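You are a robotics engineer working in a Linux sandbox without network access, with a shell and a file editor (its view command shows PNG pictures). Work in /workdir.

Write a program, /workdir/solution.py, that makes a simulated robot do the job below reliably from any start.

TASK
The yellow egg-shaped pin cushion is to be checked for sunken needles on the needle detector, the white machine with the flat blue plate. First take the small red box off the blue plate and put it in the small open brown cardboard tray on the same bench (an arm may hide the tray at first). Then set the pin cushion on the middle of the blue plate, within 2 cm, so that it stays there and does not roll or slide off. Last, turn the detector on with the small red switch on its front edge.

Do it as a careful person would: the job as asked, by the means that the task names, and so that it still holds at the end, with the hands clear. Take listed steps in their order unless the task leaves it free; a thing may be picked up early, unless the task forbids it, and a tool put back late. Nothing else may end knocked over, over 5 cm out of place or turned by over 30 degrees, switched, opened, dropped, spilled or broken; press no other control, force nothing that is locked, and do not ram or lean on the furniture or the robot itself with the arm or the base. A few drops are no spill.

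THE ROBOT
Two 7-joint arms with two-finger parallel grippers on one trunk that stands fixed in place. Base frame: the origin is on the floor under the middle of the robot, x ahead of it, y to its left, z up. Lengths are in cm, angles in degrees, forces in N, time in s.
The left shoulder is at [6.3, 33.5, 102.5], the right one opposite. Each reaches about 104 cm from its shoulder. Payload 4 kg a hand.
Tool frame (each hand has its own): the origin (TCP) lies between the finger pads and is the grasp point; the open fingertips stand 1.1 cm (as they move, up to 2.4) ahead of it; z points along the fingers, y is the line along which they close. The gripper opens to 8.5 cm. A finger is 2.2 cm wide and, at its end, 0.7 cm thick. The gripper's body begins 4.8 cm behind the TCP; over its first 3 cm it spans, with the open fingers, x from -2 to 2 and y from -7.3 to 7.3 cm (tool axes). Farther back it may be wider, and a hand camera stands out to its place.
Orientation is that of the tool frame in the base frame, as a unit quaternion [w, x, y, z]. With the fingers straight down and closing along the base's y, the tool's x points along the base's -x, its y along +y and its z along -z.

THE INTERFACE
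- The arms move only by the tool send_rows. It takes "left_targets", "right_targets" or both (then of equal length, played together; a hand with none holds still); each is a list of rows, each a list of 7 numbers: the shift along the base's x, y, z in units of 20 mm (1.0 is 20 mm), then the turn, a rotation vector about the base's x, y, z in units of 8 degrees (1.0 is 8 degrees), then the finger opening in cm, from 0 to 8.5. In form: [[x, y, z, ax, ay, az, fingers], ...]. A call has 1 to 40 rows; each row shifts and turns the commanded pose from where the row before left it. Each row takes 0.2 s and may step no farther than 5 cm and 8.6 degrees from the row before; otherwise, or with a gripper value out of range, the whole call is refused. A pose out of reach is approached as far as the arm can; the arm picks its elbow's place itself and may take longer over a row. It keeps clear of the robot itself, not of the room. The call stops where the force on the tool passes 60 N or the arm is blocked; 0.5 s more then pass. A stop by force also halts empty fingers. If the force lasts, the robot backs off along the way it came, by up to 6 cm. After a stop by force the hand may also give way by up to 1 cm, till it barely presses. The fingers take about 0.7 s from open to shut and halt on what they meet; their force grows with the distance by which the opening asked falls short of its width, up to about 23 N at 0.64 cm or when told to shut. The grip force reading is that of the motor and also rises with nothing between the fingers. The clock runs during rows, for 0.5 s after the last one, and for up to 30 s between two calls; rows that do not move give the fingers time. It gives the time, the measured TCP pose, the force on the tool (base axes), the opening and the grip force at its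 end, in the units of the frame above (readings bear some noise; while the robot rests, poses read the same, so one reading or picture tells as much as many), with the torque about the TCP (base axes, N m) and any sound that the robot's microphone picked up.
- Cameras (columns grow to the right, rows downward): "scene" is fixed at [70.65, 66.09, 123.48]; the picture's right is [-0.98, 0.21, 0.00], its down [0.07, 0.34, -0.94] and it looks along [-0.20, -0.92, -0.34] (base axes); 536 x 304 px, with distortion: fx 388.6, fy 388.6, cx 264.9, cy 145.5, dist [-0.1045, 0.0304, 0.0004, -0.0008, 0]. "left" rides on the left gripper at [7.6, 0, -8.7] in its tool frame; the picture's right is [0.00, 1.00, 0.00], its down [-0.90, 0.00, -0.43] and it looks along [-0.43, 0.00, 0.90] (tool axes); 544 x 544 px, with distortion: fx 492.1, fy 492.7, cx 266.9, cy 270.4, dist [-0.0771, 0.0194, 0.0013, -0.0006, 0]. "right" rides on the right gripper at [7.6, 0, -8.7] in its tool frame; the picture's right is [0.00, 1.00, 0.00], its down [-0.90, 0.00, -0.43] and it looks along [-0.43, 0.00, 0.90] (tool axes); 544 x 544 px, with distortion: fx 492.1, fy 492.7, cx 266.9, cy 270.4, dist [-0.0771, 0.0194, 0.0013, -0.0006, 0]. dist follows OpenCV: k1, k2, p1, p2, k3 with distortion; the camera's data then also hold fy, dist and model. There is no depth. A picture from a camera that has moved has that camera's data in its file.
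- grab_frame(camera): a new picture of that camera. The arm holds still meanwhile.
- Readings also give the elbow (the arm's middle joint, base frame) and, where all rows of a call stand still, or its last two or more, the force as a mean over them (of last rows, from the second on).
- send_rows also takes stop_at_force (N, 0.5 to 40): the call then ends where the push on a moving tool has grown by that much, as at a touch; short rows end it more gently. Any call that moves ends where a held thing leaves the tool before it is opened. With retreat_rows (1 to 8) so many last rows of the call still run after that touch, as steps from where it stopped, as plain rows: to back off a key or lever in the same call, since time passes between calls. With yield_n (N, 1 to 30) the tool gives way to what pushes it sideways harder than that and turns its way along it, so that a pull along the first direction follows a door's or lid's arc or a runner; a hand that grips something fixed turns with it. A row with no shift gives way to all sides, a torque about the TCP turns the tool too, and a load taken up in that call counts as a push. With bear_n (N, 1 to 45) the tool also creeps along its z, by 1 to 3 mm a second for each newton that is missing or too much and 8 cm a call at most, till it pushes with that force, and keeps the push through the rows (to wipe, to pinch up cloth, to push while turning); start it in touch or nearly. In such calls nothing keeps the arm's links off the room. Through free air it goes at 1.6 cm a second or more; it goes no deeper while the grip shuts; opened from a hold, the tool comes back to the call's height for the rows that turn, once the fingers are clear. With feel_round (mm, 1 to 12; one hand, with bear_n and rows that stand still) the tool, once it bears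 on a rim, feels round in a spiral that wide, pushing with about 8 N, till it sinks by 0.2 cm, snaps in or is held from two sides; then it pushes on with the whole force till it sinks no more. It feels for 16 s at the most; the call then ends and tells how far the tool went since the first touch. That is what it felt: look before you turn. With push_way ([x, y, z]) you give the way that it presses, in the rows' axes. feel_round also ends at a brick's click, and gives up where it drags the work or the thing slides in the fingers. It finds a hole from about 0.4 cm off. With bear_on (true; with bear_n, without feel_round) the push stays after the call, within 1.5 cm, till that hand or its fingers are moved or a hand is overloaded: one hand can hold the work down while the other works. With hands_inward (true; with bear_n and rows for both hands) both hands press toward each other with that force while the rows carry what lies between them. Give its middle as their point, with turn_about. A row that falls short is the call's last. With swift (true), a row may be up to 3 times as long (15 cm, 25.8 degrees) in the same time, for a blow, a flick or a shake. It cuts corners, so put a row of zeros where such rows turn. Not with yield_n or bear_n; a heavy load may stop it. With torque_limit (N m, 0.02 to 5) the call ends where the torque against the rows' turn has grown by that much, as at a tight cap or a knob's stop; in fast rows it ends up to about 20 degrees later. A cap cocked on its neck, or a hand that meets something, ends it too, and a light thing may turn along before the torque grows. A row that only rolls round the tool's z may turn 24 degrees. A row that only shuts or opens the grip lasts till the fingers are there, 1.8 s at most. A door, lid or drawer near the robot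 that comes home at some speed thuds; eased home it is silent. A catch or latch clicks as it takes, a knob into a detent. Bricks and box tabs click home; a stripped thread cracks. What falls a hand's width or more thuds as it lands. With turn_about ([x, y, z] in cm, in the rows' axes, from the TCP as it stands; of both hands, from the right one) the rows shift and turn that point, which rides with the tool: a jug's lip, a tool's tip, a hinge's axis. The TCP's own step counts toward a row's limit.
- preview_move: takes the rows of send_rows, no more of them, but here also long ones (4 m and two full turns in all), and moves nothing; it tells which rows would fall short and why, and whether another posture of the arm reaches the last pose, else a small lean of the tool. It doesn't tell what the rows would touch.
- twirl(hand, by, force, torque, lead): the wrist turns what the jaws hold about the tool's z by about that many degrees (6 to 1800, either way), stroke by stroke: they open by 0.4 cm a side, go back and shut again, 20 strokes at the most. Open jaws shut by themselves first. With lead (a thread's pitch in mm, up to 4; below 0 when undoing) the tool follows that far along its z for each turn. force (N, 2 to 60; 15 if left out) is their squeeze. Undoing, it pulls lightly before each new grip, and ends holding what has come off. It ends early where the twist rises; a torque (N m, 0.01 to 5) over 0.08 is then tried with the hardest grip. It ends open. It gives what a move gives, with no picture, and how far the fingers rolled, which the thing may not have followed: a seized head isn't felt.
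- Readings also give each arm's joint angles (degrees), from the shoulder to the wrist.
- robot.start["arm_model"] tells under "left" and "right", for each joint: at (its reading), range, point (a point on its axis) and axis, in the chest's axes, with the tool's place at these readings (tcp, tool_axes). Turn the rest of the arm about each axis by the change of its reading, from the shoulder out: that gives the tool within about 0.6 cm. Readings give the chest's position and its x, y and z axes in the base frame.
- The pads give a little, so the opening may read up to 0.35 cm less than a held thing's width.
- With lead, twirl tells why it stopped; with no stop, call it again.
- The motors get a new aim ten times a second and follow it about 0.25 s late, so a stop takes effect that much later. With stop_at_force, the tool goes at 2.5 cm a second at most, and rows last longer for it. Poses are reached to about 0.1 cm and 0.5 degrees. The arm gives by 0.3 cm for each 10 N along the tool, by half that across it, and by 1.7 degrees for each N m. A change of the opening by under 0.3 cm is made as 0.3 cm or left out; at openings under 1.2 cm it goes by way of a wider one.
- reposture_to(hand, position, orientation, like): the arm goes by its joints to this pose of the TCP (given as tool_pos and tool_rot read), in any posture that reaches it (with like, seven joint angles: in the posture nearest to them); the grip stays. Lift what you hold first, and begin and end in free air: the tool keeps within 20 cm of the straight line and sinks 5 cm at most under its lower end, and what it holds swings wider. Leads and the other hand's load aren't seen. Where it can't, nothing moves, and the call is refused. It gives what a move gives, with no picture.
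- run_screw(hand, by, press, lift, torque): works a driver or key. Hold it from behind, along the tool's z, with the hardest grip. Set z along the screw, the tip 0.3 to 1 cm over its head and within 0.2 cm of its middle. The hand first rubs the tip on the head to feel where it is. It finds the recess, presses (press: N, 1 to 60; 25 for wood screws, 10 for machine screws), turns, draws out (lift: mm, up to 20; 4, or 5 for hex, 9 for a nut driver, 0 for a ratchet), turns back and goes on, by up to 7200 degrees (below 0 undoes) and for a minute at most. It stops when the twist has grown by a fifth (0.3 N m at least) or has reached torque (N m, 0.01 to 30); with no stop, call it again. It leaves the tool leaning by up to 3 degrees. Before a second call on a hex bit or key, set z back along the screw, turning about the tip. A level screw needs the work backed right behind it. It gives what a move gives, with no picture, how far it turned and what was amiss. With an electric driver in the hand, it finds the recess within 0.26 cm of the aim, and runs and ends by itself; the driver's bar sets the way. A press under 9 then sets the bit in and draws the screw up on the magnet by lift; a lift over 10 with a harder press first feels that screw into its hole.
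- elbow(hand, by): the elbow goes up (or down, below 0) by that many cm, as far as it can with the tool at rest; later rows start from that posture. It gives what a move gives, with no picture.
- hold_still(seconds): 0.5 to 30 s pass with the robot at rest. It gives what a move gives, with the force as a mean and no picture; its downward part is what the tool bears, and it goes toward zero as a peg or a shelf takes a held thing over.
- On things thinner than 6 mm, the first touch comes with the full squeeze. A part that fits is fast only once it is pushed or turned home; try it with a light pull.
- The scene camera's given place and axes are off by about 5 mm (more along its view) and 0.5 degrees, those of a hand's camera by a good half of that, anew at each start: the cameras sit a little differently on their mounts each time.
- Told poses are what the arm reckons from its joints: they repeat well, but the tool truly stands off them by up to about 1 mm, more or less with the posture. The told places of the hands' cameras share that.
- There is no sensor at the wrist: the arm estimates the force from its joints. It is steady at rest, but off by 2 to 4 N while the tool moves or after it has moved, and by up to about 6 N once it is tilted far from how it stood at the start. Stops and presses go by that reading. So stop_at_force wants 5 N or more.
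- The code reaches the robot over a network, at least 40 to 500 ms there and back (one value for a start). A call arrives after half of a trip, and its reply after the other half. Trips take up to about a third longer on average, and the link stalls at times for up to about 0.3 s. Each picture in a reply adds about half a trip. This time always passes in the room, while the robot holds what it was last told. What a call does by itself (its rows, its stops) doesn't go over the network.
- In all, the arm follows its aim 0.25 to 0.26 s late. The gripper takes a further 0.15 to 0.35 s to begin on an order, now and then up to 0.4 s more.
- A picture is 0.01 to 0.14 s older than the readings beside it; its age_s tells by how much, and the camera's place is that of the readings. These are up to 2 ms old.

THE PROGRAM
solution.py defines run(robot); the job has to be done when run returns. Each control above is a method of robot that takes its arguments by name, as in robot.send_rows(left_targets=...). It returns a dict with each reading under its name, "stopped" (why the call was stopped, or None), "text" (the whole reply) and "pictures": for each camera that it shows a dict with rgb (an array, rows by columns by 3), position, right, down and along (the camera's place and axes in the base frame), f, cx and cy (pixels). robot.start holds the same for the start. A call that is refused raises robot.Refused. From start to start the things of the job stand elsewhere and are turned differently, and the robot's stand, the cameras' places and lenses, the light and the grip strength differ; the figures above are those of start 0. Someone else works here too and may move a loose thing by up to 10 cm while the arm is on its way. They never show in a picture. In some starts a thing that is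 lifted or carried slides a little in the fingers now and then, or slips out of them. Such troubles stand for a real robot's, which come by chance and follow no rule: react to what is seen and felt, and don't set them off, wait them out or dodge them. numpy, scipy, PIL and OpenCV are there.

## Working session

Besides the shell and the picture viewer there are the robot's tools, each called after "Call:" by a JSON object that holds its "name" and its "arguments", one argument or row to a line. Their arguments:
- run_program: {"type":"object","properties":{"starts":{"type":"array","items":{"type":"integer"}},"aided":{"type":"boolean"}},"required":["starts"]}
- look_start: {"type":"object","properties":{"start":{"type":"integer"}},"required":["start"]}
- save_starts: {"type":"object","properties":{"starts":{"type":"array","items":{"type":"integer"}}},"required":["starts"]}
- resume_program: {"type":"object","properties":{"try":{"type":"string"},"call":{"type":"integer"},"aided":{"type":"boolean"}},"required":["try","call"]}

Start 0 reads:
time_s: 0.0
left_tool_pos: [37.53, -2.45, 104.13]
left_tool_rot: [0.0, 0.0, 1.0, 0.0]
left_ft_force: [0.0, 0.0, 0.0]
left_wrist_torque: [0.0, 0.0, 0.0]
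left_opening: 8.53
left_finger_force: 0.1
left_joint angles: [33.0, 25.3, -24.2, 77.3, 10.3, 79.6, 123.1]
left_elbow: [21.18, 23.79, 140.61]
right_tool_pos: [25.04, -38.5, 113.45]
right_tool_rot: [0.0, -0.001, 1.0, -0.001]
right_ft_force: [0.0, 0.0, 0.0]
right_wrist_torque: [0.0, 0.0, 0.0]
right_opening: 8.53
right_finger_force: 0.1
right_joint angles: [-81.7, -23.1, -36.3, 102.4, -13.5, 96.4, -133.8]
right_elbow: [2.89, -16.39, 141.0]
chest position: [-0.0, 0.0, 102.46]
chest axes: [[1.0, 0.0, 0.0], [0.0, 1.0, 0.0], [0.0, 0.0, 1.0]]
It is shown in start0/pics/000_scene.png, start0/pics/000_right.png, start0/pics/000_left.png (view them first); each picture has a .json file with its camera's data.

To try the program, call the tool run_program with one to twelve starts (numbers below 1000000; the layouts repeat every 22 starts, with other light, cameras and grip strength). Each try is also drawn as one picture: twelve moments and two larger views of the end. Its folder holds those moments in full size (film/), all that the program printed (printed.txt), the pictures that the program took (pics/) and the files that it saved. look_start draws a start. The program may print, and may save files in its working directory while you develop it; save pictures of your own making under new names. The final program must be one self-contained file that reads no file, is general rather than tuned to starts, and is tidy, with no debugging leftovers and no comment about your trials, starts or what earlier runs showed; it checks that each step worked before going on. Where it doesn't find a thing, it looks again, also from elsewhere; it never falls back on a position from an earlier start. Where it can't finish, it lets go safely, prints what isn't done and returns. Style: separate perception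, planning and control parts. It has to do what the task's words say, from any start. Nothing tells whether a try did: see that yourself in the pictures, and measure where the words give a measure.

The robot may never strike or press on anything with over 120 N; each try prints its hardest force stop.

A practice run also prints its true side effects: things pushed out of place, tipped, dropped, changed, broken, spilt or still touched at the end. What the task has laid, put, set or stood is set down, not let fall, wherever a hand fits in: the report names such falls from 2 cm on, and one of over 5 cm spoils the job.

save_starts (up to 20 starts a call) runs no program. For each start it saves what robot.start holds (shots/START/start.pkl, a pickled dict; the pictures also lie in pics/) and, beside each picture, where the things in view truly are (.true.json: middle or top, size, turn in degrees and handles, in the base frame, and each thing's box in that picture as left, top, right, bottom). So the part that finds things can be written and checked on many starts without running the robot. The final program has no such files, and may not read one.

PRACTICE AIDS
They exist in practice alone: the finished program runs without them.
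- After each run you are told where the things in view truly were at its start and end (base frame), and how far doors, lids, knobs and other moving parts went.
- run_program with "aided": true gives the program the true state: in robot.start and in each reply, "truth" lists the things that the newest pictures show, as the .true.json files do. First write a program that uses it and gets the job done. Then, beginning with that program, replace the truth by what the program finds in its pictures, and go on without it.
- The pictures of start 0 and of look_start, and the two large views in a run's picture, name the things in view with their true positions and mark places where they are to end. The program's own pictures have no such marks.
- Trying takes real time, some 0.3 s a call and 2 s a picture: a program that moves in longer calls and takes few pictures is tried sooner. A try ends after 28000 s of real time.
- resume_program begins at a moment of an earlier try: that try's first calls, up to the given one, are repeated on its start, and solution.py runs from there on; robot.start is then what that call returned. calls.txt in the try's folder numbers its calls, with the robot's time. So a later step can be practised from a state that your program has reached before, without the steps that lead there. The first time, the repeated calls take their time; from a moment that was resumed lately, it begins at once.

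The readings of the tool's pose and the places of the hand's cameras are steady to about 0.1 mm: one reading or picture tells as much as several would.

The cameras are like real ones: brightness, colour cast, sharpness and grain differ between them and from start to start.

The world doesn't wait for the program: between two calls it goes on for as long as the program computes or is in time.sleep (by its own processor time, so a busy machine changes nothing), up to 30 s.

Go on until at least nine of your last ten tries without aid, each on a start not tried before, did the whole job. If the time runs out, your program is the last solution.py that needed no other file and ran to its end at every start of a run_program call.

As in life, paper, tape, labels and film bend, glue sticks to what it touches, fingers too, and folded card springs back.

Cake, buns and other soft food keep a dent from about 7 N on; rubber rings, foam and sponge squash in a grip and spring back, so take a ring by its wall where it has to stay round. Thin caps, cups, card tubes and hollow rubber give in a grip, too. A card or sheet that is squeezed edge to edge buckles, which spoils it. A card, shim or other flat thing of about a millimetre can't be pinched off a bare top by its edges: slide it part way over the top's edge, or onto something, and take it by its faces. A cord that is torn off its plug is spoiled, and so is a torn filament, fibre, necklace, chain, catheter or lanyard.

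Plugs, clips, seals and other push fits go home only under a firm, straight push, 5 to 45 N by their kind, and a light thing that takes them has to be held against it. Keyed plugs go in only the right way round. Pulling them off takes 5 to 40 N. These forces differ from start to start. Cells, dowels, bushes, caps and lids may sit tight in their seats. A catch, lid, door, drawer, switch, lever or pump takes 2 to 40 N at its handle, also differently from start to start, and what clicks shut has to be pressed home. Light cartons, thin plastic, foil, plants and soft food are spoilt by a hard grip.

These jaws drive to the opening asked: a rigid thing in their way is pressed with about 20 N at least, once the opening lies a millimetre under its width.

```bash
cd /workdir; ls -laR . | head -50; cat start0/pics/*.json; nproc; python3 -c "import cv2,scipy,numpy,sys;print(cv2.__version__,scipy.__version__,numpy.__version__,sys.version)"
```

```text
.:
total 16
drwxr-xr-x  4 agent agent 4096 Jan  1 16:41 .
drwxr-xr-x 22 root  root  4096 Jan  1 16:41 ..
drwxr-xr-x  2 agent agent 4096 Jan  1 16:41 pics
drwxr-xr-x  3 agent agent 4096 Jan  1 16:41 start0

./pics:
total 8
drwxr-xr-x 2 agent agent 4096 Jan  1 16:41 .
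drwxr-xr-x 4 agent agent 4096 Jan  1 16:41 ..

./start0:
total 12
drwxr-xr-x 3 agent agent 4096 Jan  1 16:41 .
drwxr-xr-x 4 agent agent 4096 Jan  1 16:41 ..
drwxr-xr-x 2 agent agent 4096 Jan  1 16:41 pics

./start0/pics:
total 1028
drwxr-xr-x 2 agent agent   4096 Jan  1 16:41 .
drwxr-xr-x 3 agent agent   4096 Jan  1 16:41 ..
-rw-r--r-- 1 agent agent    272 Jan  1  1970 000_left.json
-rw-r--r-- 1 agent agent 396175 Jan  1  1970 000_left.png
-rw-r--r-- 1 agent agent    272 Jan  1  1970 000_right.json
-rw-r--r-- 1 agent agent 373464 Jan  1  1970 000_right.png
-rw-r--r-- 1 agent agent    275 Jan  1  1970 000_scene.json
-rw-r--r-- 1 agent agent 257047 Jan  1  1970 000_scene.png
{"position": [29.88, -2.41, 112.68], "right": [0.0018, 1.0, 0.0025], "down": [0.9028, -0.0026, 0.4302], "along": [0.4302, 0.0015, -0.9028], "f": 492.1, "cx": 266.9, "cy": 270.4, "fy": 492.7, "dist": [-0.0771, 0.0194, 0.0013, -0.0006, 0], "model": "radial", "age_s": 0.039}{"position": [17.31, -38.51, 122.0], "right": [-0.0006, 1.0, 0.0008], "down": [0.9031, 0.0002, 0.4294], "along": [0.4294, 0.0009, -0.9031], "f": 492.1, "cx": 266.9, "cy": 270.4, "fy": 492.7, "dist": [-0.0771, 0.0194, 0.0013, -0.0006, 0], "model": "radial", "age_s": 0.015}{"position": [70.65, 66.09, 123.48], "right": [-0.9779, 0.2091, 0.0], "down": [0.0717, 0.3355, -0.9393], "along": [-0.1964, -0.9185, -0.3431], "f": 388.6, "cx": 264.9, "cy": 145.5, "fy": 388.6, "dist": [-0.1045, 0.0304, 0.0004, -0.0008, 0], "model": "radial", "age_s": 0.028}2
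4.12.0 1.16.1 2.3.5 3.13.15 (main, Aug  5 2026, 12:25:43) [GCC 15.3.0]
```

View /workdir/start0/pics/000_scene.png

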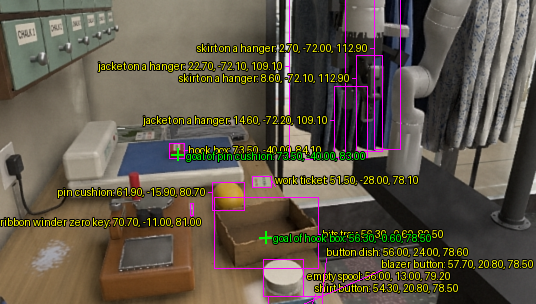

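View /workdir/start0/pics/000_right.png

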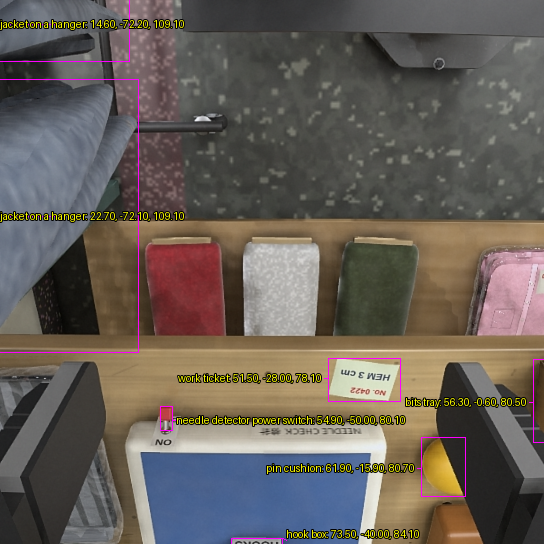

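View /workdir/start0/pics/000_left.png

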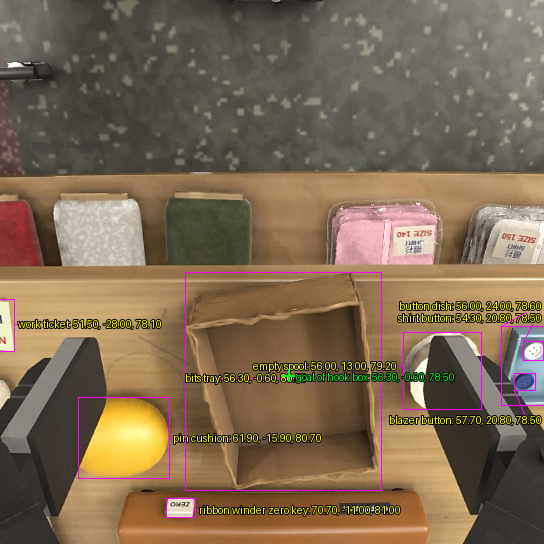

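Call:
{"name": "save_starts", "arguments": {
  "starts": [0,1,2,3,4,5,6,7,8,9,10,11]
}}

```text
shots/0: start.pkl, pics/000_scene.true.json, pics/000_right.true.json, pics/000_left.true.json
shots/1: start.pkl, pics/000_scene.true.json, pics/000_right.true.json, pics/000_left.true.json
shots/2: start.pkl, pics/000_scene.true.json, pics/000_right.true.json, pics/000_left.true.json
shots/3: start.pkl, pics/000_scene.true.json, pics/000_right.true.json, pics/000_left.true.json
shots/4: start.pkl, pics/000_scene.true.json, pics/000_right.true.json, pics/000_left.true.json
shots/5: start.pkl, pics/000_scene.true.json, pics/000_right.true.json, pics/000_left.true.json
shots/6: start.pkl, pics/000_scene.true.json, pics/000_right.true.json, pics/000_left.true.json
shots/7: start.pkl, pics/000_scene.true.json, pics/000_right.true.json, pics/000_left.true.json
shots/8: start.pkl, pics/000_scene.true.json, pics/000_right.true.json, pics/000_left.true.json
shots/9: start.pkl, pics/000_scene.true.json, pics/000_right.true.json, pics/000_left.true.json
shots/10: start.pkl, pics/000_scene.true.json, pics/000_right.true.json, pics/000_left.true.json
shots/11: start.pkl, pics/000_scene.true.json, pics/000_right.true.json, pics/000_left.true.json
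```

Call:
{"name": "look_start", "arguments": {
  "start": 1
}}

```text
time_s: 0.0
left_tool_pos: [37.4, -3.97, 110.39]
left_tool_rot: [0.0, 0.0, 1.0, 0.0]
left_ft_force: [0.0, 0.0, 0.0]
left_wrist_torque: [0.0, 0.0, 0.0]
left_opening: 8.53
left_finger_force: 0.0
left_joint angles: [50.6, 23.9, 1.9, 65.4, -0.8, 90.7, 131.1]
left_elbow: [17.21, 20.21, 140.91]
right_tool_pos: [39.3, -55.3, 111.68]
right_tool_rot: [0.001, -0.001, 1.0, 0.001]
right_ft_force: [0.0, 0.0, 0.0]
right_wrist_torque: [0.0, 0.0, 0.0]
right_opening: 8.53
right_finger_force: 0.0
right_joint angles: [-11.9, 12.2, 28.9, 80.8, -6.0, 88.5, -139.6]
right_elbow: [14.91, -35.51, 143.47]
chest position: [-0.01, 0.01, 102.49]
chest axes: [[1.0, -0.0002, 0.0], [0.0002, 1.0, 0.0], [0.0, 0.0, 1.0]]
pictures: runs/002_start1/pics/000_scene.png, runs/002_start1/pics/000_right.png, runs/002_start1/pics/000_left.png
```

```bash
cd /workdir; ls shots/0 shots/0/pics; cat shots/0/pics/*.true.json; python3 -c "
import pickle
d=pickle.load(open('shots/0/start.pkl','rb'))
for k,v in d.items():
    if k=='pictures':
        for c,p in v.items(): print(c,{a:(b if a!='rgb' else b.shape) for a,b in p.items()})
    else: print(k,repr(v))
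"
```

```text
shots/0:
pics
start.pkl

shots/0/pics:
000_left.json
000_left.png
000_left.true.json
000_right.json
000_right.png
000_right.true.json
000_scene.json
000_scene.png
000_scene.true.json
{"time_s": 0.0, "things": [{"name": "hook box", "centre": [73.5, -40.0, 84.1], "size": [6.0, 4.0, 2.2], "yaw": -90.0, "tilt": 0, "foot_top_z": [83.0, 85.2]}, {"name": "bits tray", "top": [56.3, -0.6, 78.5], "size": [15.0, 11.0], "yaw": -170.0}, {"name": "pin cushion", "centre": [61.9, -15.9, 80.7], "size": [7.0, 9.0, 5.5], "yaw": 5.0, "tilt": 0, "foot_top_z": [78.0, 83.5], "box": [78, 397, 169, 478]}, {"name": "needle detector plate", "top": [73.5, -40.0, 83.0], "size": [27.0, 32.0], "yaw": -90.0}, {"name": "needle detector power switch", "centre": [54.9, -50.0, 80.1], "handles": [[54.5, -50.0, 79.9]], "moves": "turns", "axis": [0.0, 1.0, 0.0], "pivot": [56.5, -50.0, 80.8], "now": -0.0, "shut_open": [0.0, 50.0]}, {"name": "bits tray", "centre": [56.3, -0.6, 80.5], "size": [17.0, 13.0, 5.0], "yaw": -170.0, "tilt": 0, "foot_top_z": [78.0, 83.0], "box": [185, 272, 381, 490]}, {"name": "jacket on a hanger", "centre": [22.7, -72.1, 109.1], "size": [49.9, 82.7, 6.9], "yaw": -92.0, "tilt": 90, "foot_top_z": [62.7, 155.5], "handles": [[22.6, -72.0, 147.7]]}, {"name": "empty spool", "centre": [56.0, 13.0, 79.2], "size": [6.8, 6.8, 2.5], "yaw": -90.0, "tilt": 0, "foot_top_z": [78.0, 80.5], "box": [403, 332, 481, 409]}, {"name": "jacket on a hanger", "centre": [14.6, -72.2, 109.1], "size": [49.9, 82.7, 6.9], "yaw": -89.0, "tilt": 90, "foot_top_z": [62.7, 155.5], "handles": [[14.6, -72.0, 147.7]]}, {"name": "skirt on a hanger", "centre": [8.6, -72.1, 112.9], "size": [48.0, 83.6, 4.8], "yaw": -90.0, "tilt": 90, "foot_top_z": [70.2, 155.5], "handles": [[8.6, -72.0, 147.7]]}, {"name": "shirt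 button", "centre": [54.3, 20.8, 78.5], "size": [1.8, 1.7, 0.4], "yaw": -43.0, "tilt": 0, "foot_top_z": [78.3, 78.7], "box": [523, 341, 543, 360]}, {"name": "work ticket", "centre": [51.5, -28.0, 78.1], "corners": [[54.5, -24.9, 78.0], [49.5, -24.2, 78.0], [48.5, -31.1, 78.0], [53.5, -31.8, 78.0]], "top_z": 78.2, "own_corners": [[49.5, -24.2, 78.0], [48.5, -31.1, 78.0], [53.5, -31.8, 78.0], [54.5, -24.9, 78.0]], "lies_open": 1.0, "box": [-18, 299, 14, 351]}, {"name": "blazer button", "centre": [57.7, 20.8, 78.5], "size": [1.8, 1.7, 0.4], "yaw": -60.0, "tilt": 0, "foot_top_z": [78.3, 78.7], "box": [514, 373, 535, 390]}, {"name": "skirt on a hanger", "centre": [2.7, -72.0, 112.9], "size": [48.0, 83.6, 4.8], "yaw": -88.0, "tilt": 90, "foot_top_z": [70.2, 155.5], "handles": [[3.1, -72.0, 147.7]]}, {"name": "button dish", "centre": [56.0, 24.0, 78.6], "size": [10.6, 7.6, 1.3], "yaw": -90.0, "tilt": 0, "foot_top_z": [78.0, 79.3], "box": [501, 326, 551, 405]}, {"name": "ribbon winder zero key", "centre": [70.7, -11.0, 81.0], "handles": [[70.3, -11.0, 81.0]], "moves": "slides", "axis": [1.0, 0.0, 0.0], "now": -0.0, "shut_open": [0.0, 0.4], "box": [166, 498, 195, 517]}]}{"time_s": 0.0, "things": [{"name": "hook box", "centre": [73.5, -40.0, 84.1], "size": [6.0, 4.0, 2.2], "yaw": -90.0, "tilt": 0, "foot_top_z": [83.0, 85.2], "box": [231, 538, 282, 556]}, {"name": "bits tray", "top": [56.3, -0.6, 78.5], "size": [15.0, 11.0], "yaw": -170.0}, {"name": "pin cushion", "centre": [61.9, -15.9, 80.7], "size": [7.0, 9.0, 5.5], "yaw": 5.0, "tilt": 0, "foot_top_z": [78.0, 83.5], "box": [421, 437, 465, 496]}, {"name": "needle detector plate", "top": [73.5, -40.0, 83.0], "size": [27.0, 32.0], "yaw": -90.0}, {"name": "needle detector power switch", "centre": [54.9, -50.0, 80.1], "handles": [[54.5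, -50.0, 79.9]], "moves": "turns", "axis": [0.0, 1.0, 0.0], "pivot": [56.5, -50.0, 80.8], "now": -0.0, "shut_open": [0.0, 50.0], "box": [160, 406, 172, 430]}, {"name": "bits tray", "centre": [56.3, -0.6, 80.5], "size": [17.0, 13.0, 5.0], "yaw": -170.0, "tilt": 0, "foot_top_z": [78.0, 83.0], "box": [533, 359, 551, 442]}, {"name": "jacket on a hanger", "centre": [22.7, -72.1, 109.1], "size": [49.9, 82.7, 6.9], "yaw": -92.0, "tilt": 90, "foot_top_z": [62.7, 155.5], "handles": [[22.6, -72.0, 147.7]], "box": [-18, 79, 138, 352]}, {"name": "empty spool", "centre": [56.0, 13.0, 79.2], "size": [6.8, 6.8, 2.5], "yaw": -90.0, "tilt": 0, "foot_top_z": [78.0, 80.5]}, {"name": "jacket on a hanger", "centre": [14.6, -72.2, 109.1], "size": [49.9, 82.7, 6.9], "yaw": -89.0, "tilt": 90, "foot_top_z": [62.7, 155.5], "handles": [[14.6, -72.0, 147.7]], "box": [-15, -13, 129, 61]}, {"name": "skirt on a hanger", "centre": [8.6, -72.1, 112.9], "size": [48.0, 83.6, 4.8], "yaw": -90.0, "tilt": 90, "foot_top_z": [70.2, 155.5], "handles": [[8.6, -72.0, 147.7]]}, {"name": "shirt button", "centre": [54.3, 20.8, 78.5], "size": [1.8, 1.7, 0.4], "yaw": -43.0, "tilt": 0, "foot_top_z": [78.3, 78.7]}, {"name": "work ticket", "centre": [51.5, -28.0, 78.1], "corners": [[54.5, -24.9, 78.0], [49.5, -24.2, 78.0], [48.5, -31.1, 78.0], [53.5, -31.8, 78.0]], "top_z": 78.2, "own_corners": [[49.5, -24.2, 78.0], [48.5, -31.1, 78.0], [53.5, -31.8, 78.0], [54.5, -24.9, 78.0]], "lies_open": 1.0, "box": [328, 358, 400, 401]}, {"name": "blazer button", "centre": [57.7, 20.8, 78.5], "size": [1.8, 1.7, 0.4], "yaw": -60.0, "tilt": 0, "foot_top_z": [78.3, 78.7]}, {"name": "skirt on a hanger", "centre": [2.7, -72.0, 112.9], "size": [48.0, 83.6, 4.8], "yaw": -88.0, "tilt": 90, "foot_top_z": [70.2, 155.5], "handles": [[3.1, -72.0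, 147.7]]}, {"name": "button dish", "centre": [56.0, 24.0, 78.6], "size": [10.6, 7.6, 1.3], "yaw": -90.0, "tilt": 0, "foot_top_z": [78.0, 79.3]}, {"name": "ribbon winder zero key", "centre": [70.7, -11.0, 81.0], "handles": [[70.3, -11.0, 81.0]], "moves": "slides", "axis": [1.0, 0.0, 0.0], "now": -0.0, "shut_open": [0.0, 0.4]}]}{"time_s": 0.0, "things": [{"name": "hook box", "centre": [73.5, -40.0, 84.1], "size": [6.0, 4.0, 2.2], "yaw": -90.0, "tilt": 0, "foot_top_z": [83.0, 85.2], "box": [169, 143, 184, 158]}, {"name": "bits tray", "top": [56.3, -0.6, 78.5], "size": [15.0, 11.0], "yaw": -170.0}, {"name": "pin cushion", "centre": [61.9, -15.9, 80.7], "size": [7.0, 9.0, 5.5], "yaw": 5.0, "tilt": 0, "foot_top_z": [78.0, 83.5], "box": [212, 182, 244, 210]}, {"name": "needle detector plate", "top": [73.5, -40.0, 83.0], "size": [27.0, 32.0], "yaw": -90.0}, {"name": "needle detector power switch", "centre": [54.9, -50.0, 80.1], "handles": [[54.5, -50.0, 79.9]], "moves": "turns", "axis": [0.0, 1.0, 0.0], "pivot": [56.5, -50.0, 80.8], "now": -0.0, "shut_open": [0.0, 50.0]}, {"name": "bits tray", "centre": [56.3, -0.6, 80.5], "size": [17.0, 13.0, 5.0], "yaw": -170.0, "tilt": 0, "foot_top_z": [78.0, 83.0], "box": [214, 197, 318, 268]}, {"name": "jacket on a hanger", "centre": [22.7, -72.1, 109.1], "size": [49.9, 82.7, 6.9], "yaw": -92.0, "tilt": 90, "foot_top_z": [62.7, 155.5], "handles": [[22.6, -72.0, 147.7]], "box": [289, -22, 345, 159]}, {"name": "empty spool", "centre": [56.0, 13.0, 79.2], "size": [6.8, 6.8, 2.5], "yaw": -90.0, "tilt": 0, "foot_top_z": [78.0, 80.5], "box": [263, 259, 303, 296]}, {"name": "jacket on a hanger", "centre": [14.6, -72.2, 109.1], "size": [49.9, 82.7, 6.9], "yaw": -89.0, "tilt": 90, "foot_top_z": [62.7, 155.5], "handles": [[14.6, -72.0, 147.7]], "box":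 [334, 86, 367, 157]}, {"name": "skirt on a hanger", "centre": [8.6, -72.1, 112.9], "size": [48.0, 83.6, 4.8], "yaw": -90.0, "tilt": 90, "foot_top_z": [70.2, 155.5], "handles": [[8.6, -72.0, 147.7]], "box": [356, 55, 382, 151]}, {"name": "shirt button", "centre": [54.3, 20.8, 78.5], "size": [1.8, 1.7, 0.4], "yaw": -43.0, "tilt": 0, "foot_top_z": [78.3, 78.7], "box": [300, 306, 311, 313]}, {"name": "work ticket", "centre": [51.5, -28.0, 78.1], "corners": [[54.5, -24.9, 78.0], [49.5, -24.2, 78.0], [48.5, -31.1, 78.0], [53.5, -31.8, 78.0]], "top_z": 78.2, "own_corners": [[49.5, -24.2, 78.0], [48.5, -31.1, 78.0], [53.5, -31.8, 78.0], [54.5, -24.9, 78.0]], "lies_open": 1.0, "box": [252, 176, 271, 187]}, {"name": "blazer button", "centre": [57.7, 20.8, 78.5], "size": [1.8, 1.7, 0.4], "yaw": -60.0, "tilt": 0, "foot_top_z": [78.3, 78.7], "box": [279, 310, 289, 313]}, {"name": "skirt on a hanger", "centre": [2.7, -72.0, 112.9], "size": [48.0, 83.6, 4.8], "yaw": -88.0, "tilt": 90, "foot_top_z": [70.2, 155.5], "handles": [[3.1, -72.0, 147.7]], "box": [374, -21, 400, 149]}, {"name": "button dish", "centre": [56.0, 24.0, 78.6], "size": [10.6, 7.6, 1.3], "yaw": -90.0, "tilt": 0, "foot_top_z": [78.0, 79.3], "box": [268, 296, 322, 313]}, {"name": "ribbon winder zero key", "centre": [70.7, -11.0, 81.0], "handles": [[70.3, -11.0, 81.0]], "moves": "slides", "axis": [1.0, 0.0, 0.0], "now": -0.0, "shut_open": [0.0, 0.4], "box": [190, 203, 193, 215]}]}stopped None
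text 'time_s: 0.0\nleft_tool_pos: [37.53, -2.45, 104.13]\nleft_tool_rot: [0.0, 0.0, 1.0, 0.0]\nleft_ft_force: [0.0, 0.0, 0.0]\nleft_wrist_torque: [0.0, 0.0, 0.0]\nleft_opening: 8.53\nleft_finger_force: 0.1\nleft_joint angles: [33.0, 25.3, -24.2, 77.3, 10.3, 79.6, 123.1]\nleft_elbow: [21.18, 23.79, 140.61]\nright_tool_pos: [25.04, -38.5, 113.45]\nright_tool_rot: [0.0, -0.001, 1.0, -0.001]\nright_ft_force: [0.0, 0.0, 0.0]\nright_wrist_torque: [0.0, 0.0, 0.0]\nright_opening: 8.53\nright_finger_force: 0.1\nright_joint angles: [-81.7, -23.1, -36.3, 102.4, -13.5, 96.4, -133.8]\nright_elbow: [2.89, -16.39, 141.0]\nchest position: [-0.0, 0.0, 102.46]\nchest axes: [[1.0, 0.0, 0.0], [0.0, 1.0, 0.0], [0.0, 0.0, 1.0]]'
time_s 0.0
left_tool_pos [37.53, -2.45, 104.13]
left_tool_rot [0.0, 0.0, 1.0, 0.0]
left_ft_force [0.0, 0.0, 0.0]
left_wrist_torque [0.0, 0.0, 0.0]
left_opening 8.53
left_finger_force 0.1
left_joint angles [33.0, 25.3, -24.2, 77.3, 10.3, 79.6, 123.1]
left_elbow [21.18, 23.79, 140.61]
right_tool_pos [25.04, -38.5, 113.45]
right_tool_rot [0.0, -0.001, 1.0, -0.001]
right_ft_force [0.0, 0.0, 0.0]
right_wrist_torque [0.0, 0.0, 0.0]
right_opening 8.53
right_finger_force 0.1
right_joint angles [-81.7, -23.1, -36.3, 102.4, -13.5, 96.4, -133.8]
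right_elbow [2.89, -16.39, 141.0]
chest position [-0.0, 0.0, 102.46]
chest axes [[1.0, 0.0, 0.0], [0.0, 1.0, 0.0], [0.0, 0.0, 1.0]]
scene {'position': array([ 70.65,  66.09, 123.48]), 'right': array([-0.9779,  0.2091,  0.    ]), 'down': array([ 0.0717,  0.3355, -0.9393]), 'along': array([-0.1964, -0.9185, -0.3431]), 'f': 388.6, 'cx': 264.9, 'cy': 145.5, 'fy': 388.6, 'dist': array([-0.1045,  0.0304,  0.0004, -0.0008,  0.    ]), 'model': 'radial', 'age_s': 0.028, 'rgb': (304, 536, 3)}
right {'position': array([ 17.31, -38.51, 122.  ]), 'right': array([-6.e-04,  1.e+00,  8.e-04]), 'down': array([9.031e-01, 2.000e-04, 4.294e-01]), 'along': array([ 4.294e-01,  9.000e-04, -9.031e-01]), 'f': 492.1, 'cx': 266.9, 'cy': 270.4, 'fy': 492.7, 'dist': array([-0.0771,  0.0194,  0.0013, -0.0006,  0.    ]), 'model': 'radial', 'age_s': 0.015, 'rgb': (544, 544, 3)}
left {'position': array([ 29.88,  -2.41, 112.68]), 'right': array([0.0018, 1.    , 0.0025]), 'down': array([ 0.9028, -0.0026,  0.4302]), 'along': array([ 0.4302,  0.0015, -0.9028]), 'f': 492.1, 'cx': 266.9, 'cy': 270.4, 'fy': 492.7, 'dist': array([-0.0771,  0.0194,  0.0013, -0.0006,  0.    ]), 'model': 'radial', 'age_s': 0.039, 'rgb': (544, 544, 3)}
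arm_model {'left': {'at': [32.95, 25.32, -24.23, 77.27, 10.31, 79.59, 123.06], 'range': [[-175.0, 175.0], [-126.0, 126.0], [-175.0, 175.0], [2.0, 145.0], [-175.0, 175.0], [-117.0, 117.0], [-175.0, 175.0]], 'point': [[6.0, 33.0, -12.84], [6.29, 33.45, 0.0], [14.19, 29.09, 19.02], [21.22, 23.84, 38.15], [31.88, 6.29, 34.48], [37.54, -2.45, 32.56], [37.53, -2.45, 15.82]], 'axis': [[0.0, 0.0, -1.0], [0.5439, 0.8391, 0.0], [0.3588, -0.2326, 0.904], [0.8073, 0.5634, -0.1755], [0.536, -0.8245, -0.1811], [0.8385, 0.545, 0.0004], [0.0001, 0.0007, -1.0]], 'slides': [False, False, False, False, False, False, False], 'tcp': [37.53, -2.44, 1.61], 'tool_axes': [[-1.0, 0.0006, -0.0001], [0.0006, 1.0, 0.0007], [0.0001, 0.0007, -1.0]]}, 'right': {'at': [-81.7, -23.1, -36.33, 102.37, -13.47, 96.4, -133.82], 'range': [[-175.0, 175.0], [-126.0, 126.0], [-175.0, 175.0], [2.0, 145.0], [-175.0, 175.0], [-117.0, 117.0], [-175.0, 175.0]], 'point': [[6.0, -33.0, -12.84], [5.47, -33.08, 0.0], [3.65, -25.0, 19.35], [2.91, -16.41, 38.55], [17.74, -30.92, 40.73], [25.05, -38.49, 41.92], [25.05, -38.49, 25.17]], 'axis': [[0.0, 0.0, 1.0], [0.9895, 0.1444, 0.0], [0.0567, -0.3883, -0.9198], [0.7185, 0.6555, -0.2325], [-0.6892, 0.7159, -0.1118], [0.7205, 0.6935, -0.0009], [0.0004, 0.0009, 1.0]], 'slides': [False, False, False, False, False, False, False], 'tcp': [25.05, -38.51, 10.97], 'tool_axes': [[-1.0, -0.0015, 0.0004], [-0.0015, 1.0, -0.0009], [-0.0004, -0.0009, -1.0]]}}
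```

View /workdir/runs/002_start1/pics/000_scene.png

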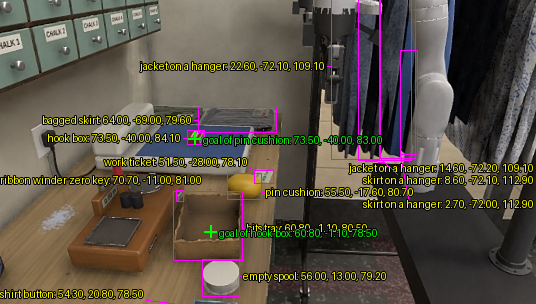

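```bash
cd /workdir; cat > summ.py <<'E'
import pickle,json,sys,glob,numpy as np,cv2
ss=[int(a) for a in sys.argv[1:]]
for s in ss:
    d=pickle.load(open(f'shots/{s}/start.pkl','rb'))
    th={}
    for c in ('scene','left','right'):
        for t in json.load(open(f'shots/{s}/pics/000_{c}.true.json'))['things']:
            th[(t['name'],'top' in t)]=t
    print(s,'L',d['left_tool_pos'],'R',d['right_tool_pos'],'cam',d['pictures']['scene']['position'],d['chest position'],d['pictures']['scene']['rgb'].shape,d['pictures']['left']['rgb'].shape,d['pictures']['left']['f'])
    for (n,top),t in th.items():
        if n in('hook box','pin cushion','needle detector plate','needle detector power switch') or (n=='bits tray' and not top):
            print('    ',n,t.get('centre',t.get('top')),t.get('size'),t.get('yaw'),t.get('tilt'),t.get('pivot',''),t.get('axis',''))
    print('    ',[(n,t.get('centre')) for (n,top),t in th.items() if n in('work ticket','empty spool','ribbon winder zero key','bagged skirt')])
E
python3 summ.py 0 1 2 3 4 5 6 7 8 9 10 11
cat > mont.py <<'E'
import sys,cv2,numpy as np
out=sys.argv[1];cols=int(sys.argv[2]);w=int(sys.argv[3])
ims=[cv2.imread(f) for f in sys.argv[4:]]
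h=int(w*ims[0].shape[0]/ims[0].shape[1])
ims=[cv2.resize(i,(w,h),interpolation=cv2.INTER_AREA if i.shape[1]>w else cv2.INTER_CUBIC) for i in ims]
while len(ims)%cols: ims.append(np.zeros_like(ims[0]))
cv2.imwrite(out,np.vstack([np.hstack(ims[i:i+cols]) for i in range(0,len(ims),cols)]))
E
mkdir -p v; python3 mont.py v/scene.png 3 536 $(for s in 0 1 2 3 4 5 6 7 8 9 10 11; do echo shots/$s/pics/000_scene.png; done)
python3 mont.py v/right.png 4 400 $(for s in 0 1 2 3 4 5 6 7 8 9 10 11; do echo shots/$s/pics/000_right.png; done)
python3 mont.py v/left.png 4 400 $(for s in 0 1 2 3 4 5 6 7 8 9 10 11; do echo shots/$s/pics/000_left.png; done)
```

```text
0 L [37.53, -2.45, 104.13] R [25.04, -38.5, 113.45] cam [ 70.65  66.09 123.48] [-0.0, 0.0, 102.46] (304, 536, 3) (544, 544, 3) 492.1
     hook box [73.5, -40.0, 84.1] [6.0, 4.0, 2.2] -90.0 0  
     pin cushion [61.9, -15.9, 80.7] [7.0, 9.0, 5.5] 5.0 0  
     needle detector plate [73.5, -40.0, 83.0] [27.0, 32.0] -90.0 None  
     needle detector power switch [54.9, -50.0, 80.1] None None None [56.5, -50.0, 80.8] [0.0, 1.0, 0.0]
     bits tray [56.3, -0.6, 80.5] [17.0, 13.0, 5.0] -170.0 0  
     [('empty spool', [56.0, 13.0, 79.2]), ('work ticket', [51.5, -28.0, 78.1]), ('ribbon winder zero key', [70.7, -11.0, 81.0])]
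1 L [37.4, -3.97, 110.39] R [39.3, -55.3, 111.68] cam [ 44.57  61.44 128.56] [-0.01, 0.01, 102.49] (304, 536, 3) (544, 544, 3) 492.1
     hook box [73.5, -40.0, 84.1] [6.0, 4.0, 2.2] -90.0 0  
     pin cushion [55.5, -17.6, 80.7] [7.0, 9.0, 5.5] 84.0 0  
     needle detector plate [73.5, -40.0, 83.0] [27.0, 32.0] -90.0 None  
     needle detector power switch [54.9, -50.0, 80.1] None None None [56.5, -50.0, 80.8] [0.0, 1.0, 0.0]
     bits tray [60.8, -1.1, 80.5] [17.0, 13.0, 5.0] -83.0 0  
     [('empty spool', [56.0, 13.0, 79.2]), ('work ticket', [51.5, -28.0, 78.1]), ('bagged skirt', [64.0, -69.0, 79.6]), ('ribbon winder zero key', [70.7, -11.0, 81.0])]
2 L [37.38, -4.06, 105.34] R [41.76, -52.77, 113.81] cam [ 34.14  61.68 127.13] [0.01, -0.0, 102.48] (304, 536, 3) (544, 544, 3) 492.1
     hook box [78.5, -40.0, 84.1] [6.0, 4.0, 2.2] -90.0 0  
     pin cushion [58.9, -17.7, 80.7] [7.0, 9.0, 5.5] 102.0 0  
     needle detector plate [78.5, -40.0, 83.0] [27.0, 32.0] -90.0 None  
     needle detector power switch [59.9, -50.0, 80.1] None None None [61.5, -50.0, 80.8] [0.0, 1.0, 0.0]
     bits tray [63.9, -0.5, 80.5] [17.0, 13.0, 5.0] -3.0 0  
     [('empty spool', [61.0, 13.0, 79.2]), ('work ticket', [56.5, -28.0, 78.1])]
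3 L [37.46, -3.0, 103.33] R [43.22, -45.44, 105.86] cam [ 31.88  98.08 127.63] [-0.0, -0.02, 102.48] (304, 536, 3) (544, 544, 3) 492.1
     hook box [73.5, -40.0, 84.1] [6.0, 4.0, 2.2] -90.0 0  
     pin cushion [51.2, -19.3, 80.7] [7.0, 9.0, 5.5] 81.0 0  
     needle detector plate [73.5, -40.0, 83.0] [27.0, 32.0] -90.0 None  
     needle detector power switch [54.9, -50.0, 80.1] None None None [56.5, -50.0, 80.8] [0.0, 1.0, 0.0]
     bits tray [58.0, -2.0, 80.5] [17.0, 13.0, 5.0] -90.0 0  
     [('work ticket', [51.5, -28.0, 78.1]), ('empty spool', [56.0, 13.0, 79.2]), ('ribbon winder zero key', [70.7, -11.0, 81.0]), ('bagged skirt', [64.0, -69.0, 79.6])]
4 L [37.34, -4.5, 100.8] R [25.47, -38.29, 109.7] cam [ 42.12  60.46 132.28] [-0.01, -0.03, 102.49] (304, 536, 3) (544, 544, 3) 492.1
     hook box [73.5, -40.0, 84.1] [6.0, 4.0, 2.2] -90.0 0  
     pin cushion [63.9, -17.6, 80.7] [7.0, 9.0, 5.5] -12.0 0  
     needle detector plate [73.5, -40.0, 83.0] [27.0, 32.0] -90.0 None  
     needle detector power switch [54.9, -50.0, 80.1] None None None [56.5, -50.0, 80.8] [0.0, 1.0, 0.0]
     bits tray [58.0, -2.0, 80.5] [17.0, 13.0, 5.0] -90.0 0  
     [('empty spool', [56.0, 13.0, 79.2]), ('work ticket', [51.5, -28.0, 78.1]), ('ribbon winder zero key', [70.7, -11.0, 81.0])]
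5 L [54.18, -3.95, 107.04] R [40.07, -48.2, 111.23] cam [ 31.94  98.86 130.5 ] [-0.0, -0.0, 102.47] (304, 536, 3) (544, 544, 3) 492.1
     hook box [73.5, -40.0, 84.1] [6.0, 4.0, 2.2] -90.0 0  
     pin cushion [60.5, -16.7, 80.7] [7.0, 9.0, 5.5] 12.0 0  
     needle detector plate [73.5, -40.0, 83.0] [27.0, 32.0] -90.0 None  
     needle detector power switch [54.9, -50.0, 80.1] None None None [56.5, -50.0, 80.8] [0.0, 1.0, 0.0]
     bits tray [55.9, -0.8, 80.5] [17.0, 13.0, 5.0] 160.0 0  
     [('ribbon winder zero key', [70.7, -11.0, 81.0]), ('empty spool', [56.0, 13.0, 79.2]), ('work ticket', [51.5, -28.0, 78.1])]
6 L [45.34, -7.55, 108.54] R [40.25, -41.56, 111.09] cam [ 68.73  65.78 116.66] [0.0, 0.0, 102.51] (304, 536, 3) (544, 544, 3) 492.1
     hook box [73.5, -40.0, 84.1] [6.0, 4.0, 2.2] -90.0 0  
     pin cushion [61.9, -17.5, 80.7] [7.0, 9.0, 5.5] 65.0 0  
     needle detector plate [73.5, -40.0, 83.0] [27.0, 32.0] -90.0 None  
     needle detector power switch [54.9, -50.0, 80.1] None None None [56.5, -50.0, 80.8] [0.0, 1.0, 0.0]
     bits tray [58.0, -2.0, 80.5] [17.0, 13.0, 5.0] -90.0 0  
     [('work ticket', [51.5, -28.0, 78.1]), ('empty spool', [56.0, 13.0, 79.2]), ('ribbon winder zero key', [70.7, -11.0, 81.0])]
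7 L [45.07, -8.84, 105.0] R [40.15, -44.09, 113.79] cam [ 42.96  65.7  117.9 ] [-0.01, 0.01, 102.47] (304, 536, 3) (544, 544, 3) 492.1
     hook box [73.5, -40.0, 84.1] [6.0, 4.0, 2.2] -90.0 0  
     pin cushion [56.7, -18.0, 80.7] [7.0, 9.0, 5.5] 104.0 0  
     needle detector plate [73.5, -40.0, 83.0] [27.0, 32.0] -90.0 None  
     needle detector power switch [54.9, -50.0, 80.1] None None None [56.5, -50.0, 80.8] [0.0, 1.0, 0.0]
     bits tray [58.0, -2.0, 80.5] [17.0, 13.0, 5.0] -90.0 0  
     [('work ticket', [51.5, -28.0, 78.1]), ('ribbon winder zero key', [70.7, -11.0, 81.0]), ('empty spool', [56.0, 13.0, 79.2])]
8 L [37.59, -0.25, 104.35] R [42.84, -45.8, 111.68] cam [ 63.67  63.01 114.23] [0.0, -0.01, 102.49] (304, 536, 3) (544, 544, 3) 492.1
     hook box [78.5, -45.0, 84.1] [6.0, 4.0, 2.2] -90.0 0  
     pin cushion [68.2, -25.3, 80.7] [7.0, 9.0, 5.5] -92.0 0  
     needle detector plate [78.5, -45.0, 83.0] [27.0, 32.0] -90.0 None  
     needle detector power switch [59.9, -55.0, 80.1] None None None [61.5, -55.0, 80.8] [0.0, 1.0, 0.0]
     bits tray [65.8, -6.6, 80.5] [17.0, 13.0, 5.0] -95.0 0  
     [('empty spool', [61.0, 8.0, 79.2]), ('work ticket', [56.5, -33.0, 78.1])]
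9 L [37.65, -0.29, 112.53] R [39.13, -53.55, 107.28] cam [ 78.32  56.89 123.18] [0.01, 0.0, 102.48] (304, 536, 3) (544, 544, 3) 492.1
     hook box [73.5, -45.0, 84.1] [6.0, 4.0, 2.2] -90.0 0  
     pin cushion [52.2, -23.6, 80.7] [7.0, 9.0, 5.5] 91.0 0  
     needle detector plate [73.5, -45.0, 83.0] [27.0, 32.0] -90.0 None  
     needle detector power switch [54.9, -55.0, 80.1] None None None [56.5, -55.0, 80.8] [0.0, 1.0, 0.0]
     bits tray [61.5, -8.5, 80.5] [17.0, 13.0, 5.0] -101.0 0  
     [('work ticket', [51.5, -33.0, 78.1]), ('empty spool', [56.0, 8.0, 79.2]), ('bagged skirt', [64.0, -74.0, 79.6])]
10 L [16.85, 32.87, 98.33] R [16.86, -32.87, 98.32] cam [ 38.28  86.3  127.4 ] [0.0, -0.01, 102.47] (304, 536, 3) (544, 544, 3) 492.1
     hook box [73.5, -35.0, 84.1] [6.0, 4.0, 2.2] -90.0 0  
     pin cushion [54.6, -14.8, 80.7] [7.0, 9.0, 5.5] 81.0 0  
     needle detector plate [73.5, -35.0, 83.0] [27.0, 32.0] -90.0 None  
     [('work ticket', [51.5, -23.0, 78.1])]
11 L [54.03, -5.51, 106.79] R [39.36, -48.81, 113.79] cam [ 51.56  65.96 120.33] [0.01, -0.01, 102.49] (304, 536, 3) (544, 544, 3) 492.1
     hook box [73.5, -40.0, 84.1] [6.0, 4.0, 2.2] -90.0 0  
     pin cushion [51.9, -18.4, 80.7] [7.0, 9.0, 5.5] -44.0 0  
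     needle detector plate [73.5, -40.0, 83.0] [27.0, 32.0] -90.0 None  
     needle detector power switch [54.9, -50.0, 80.1] None None None [56.5, -50.0, 80.8] [0.0, 1.0, 0.0]
     bits tray [58.0, -2.0, 80.5] [17.0, 13.0, 5.0] -90.0 0  
     [('ribbon winder zero key', [70.7, -11.0, 81.0]), ('empty spool', [56.0, 13.0, 79.2]), ('work ticket', [51.5, -28.0, 78.1])]
```

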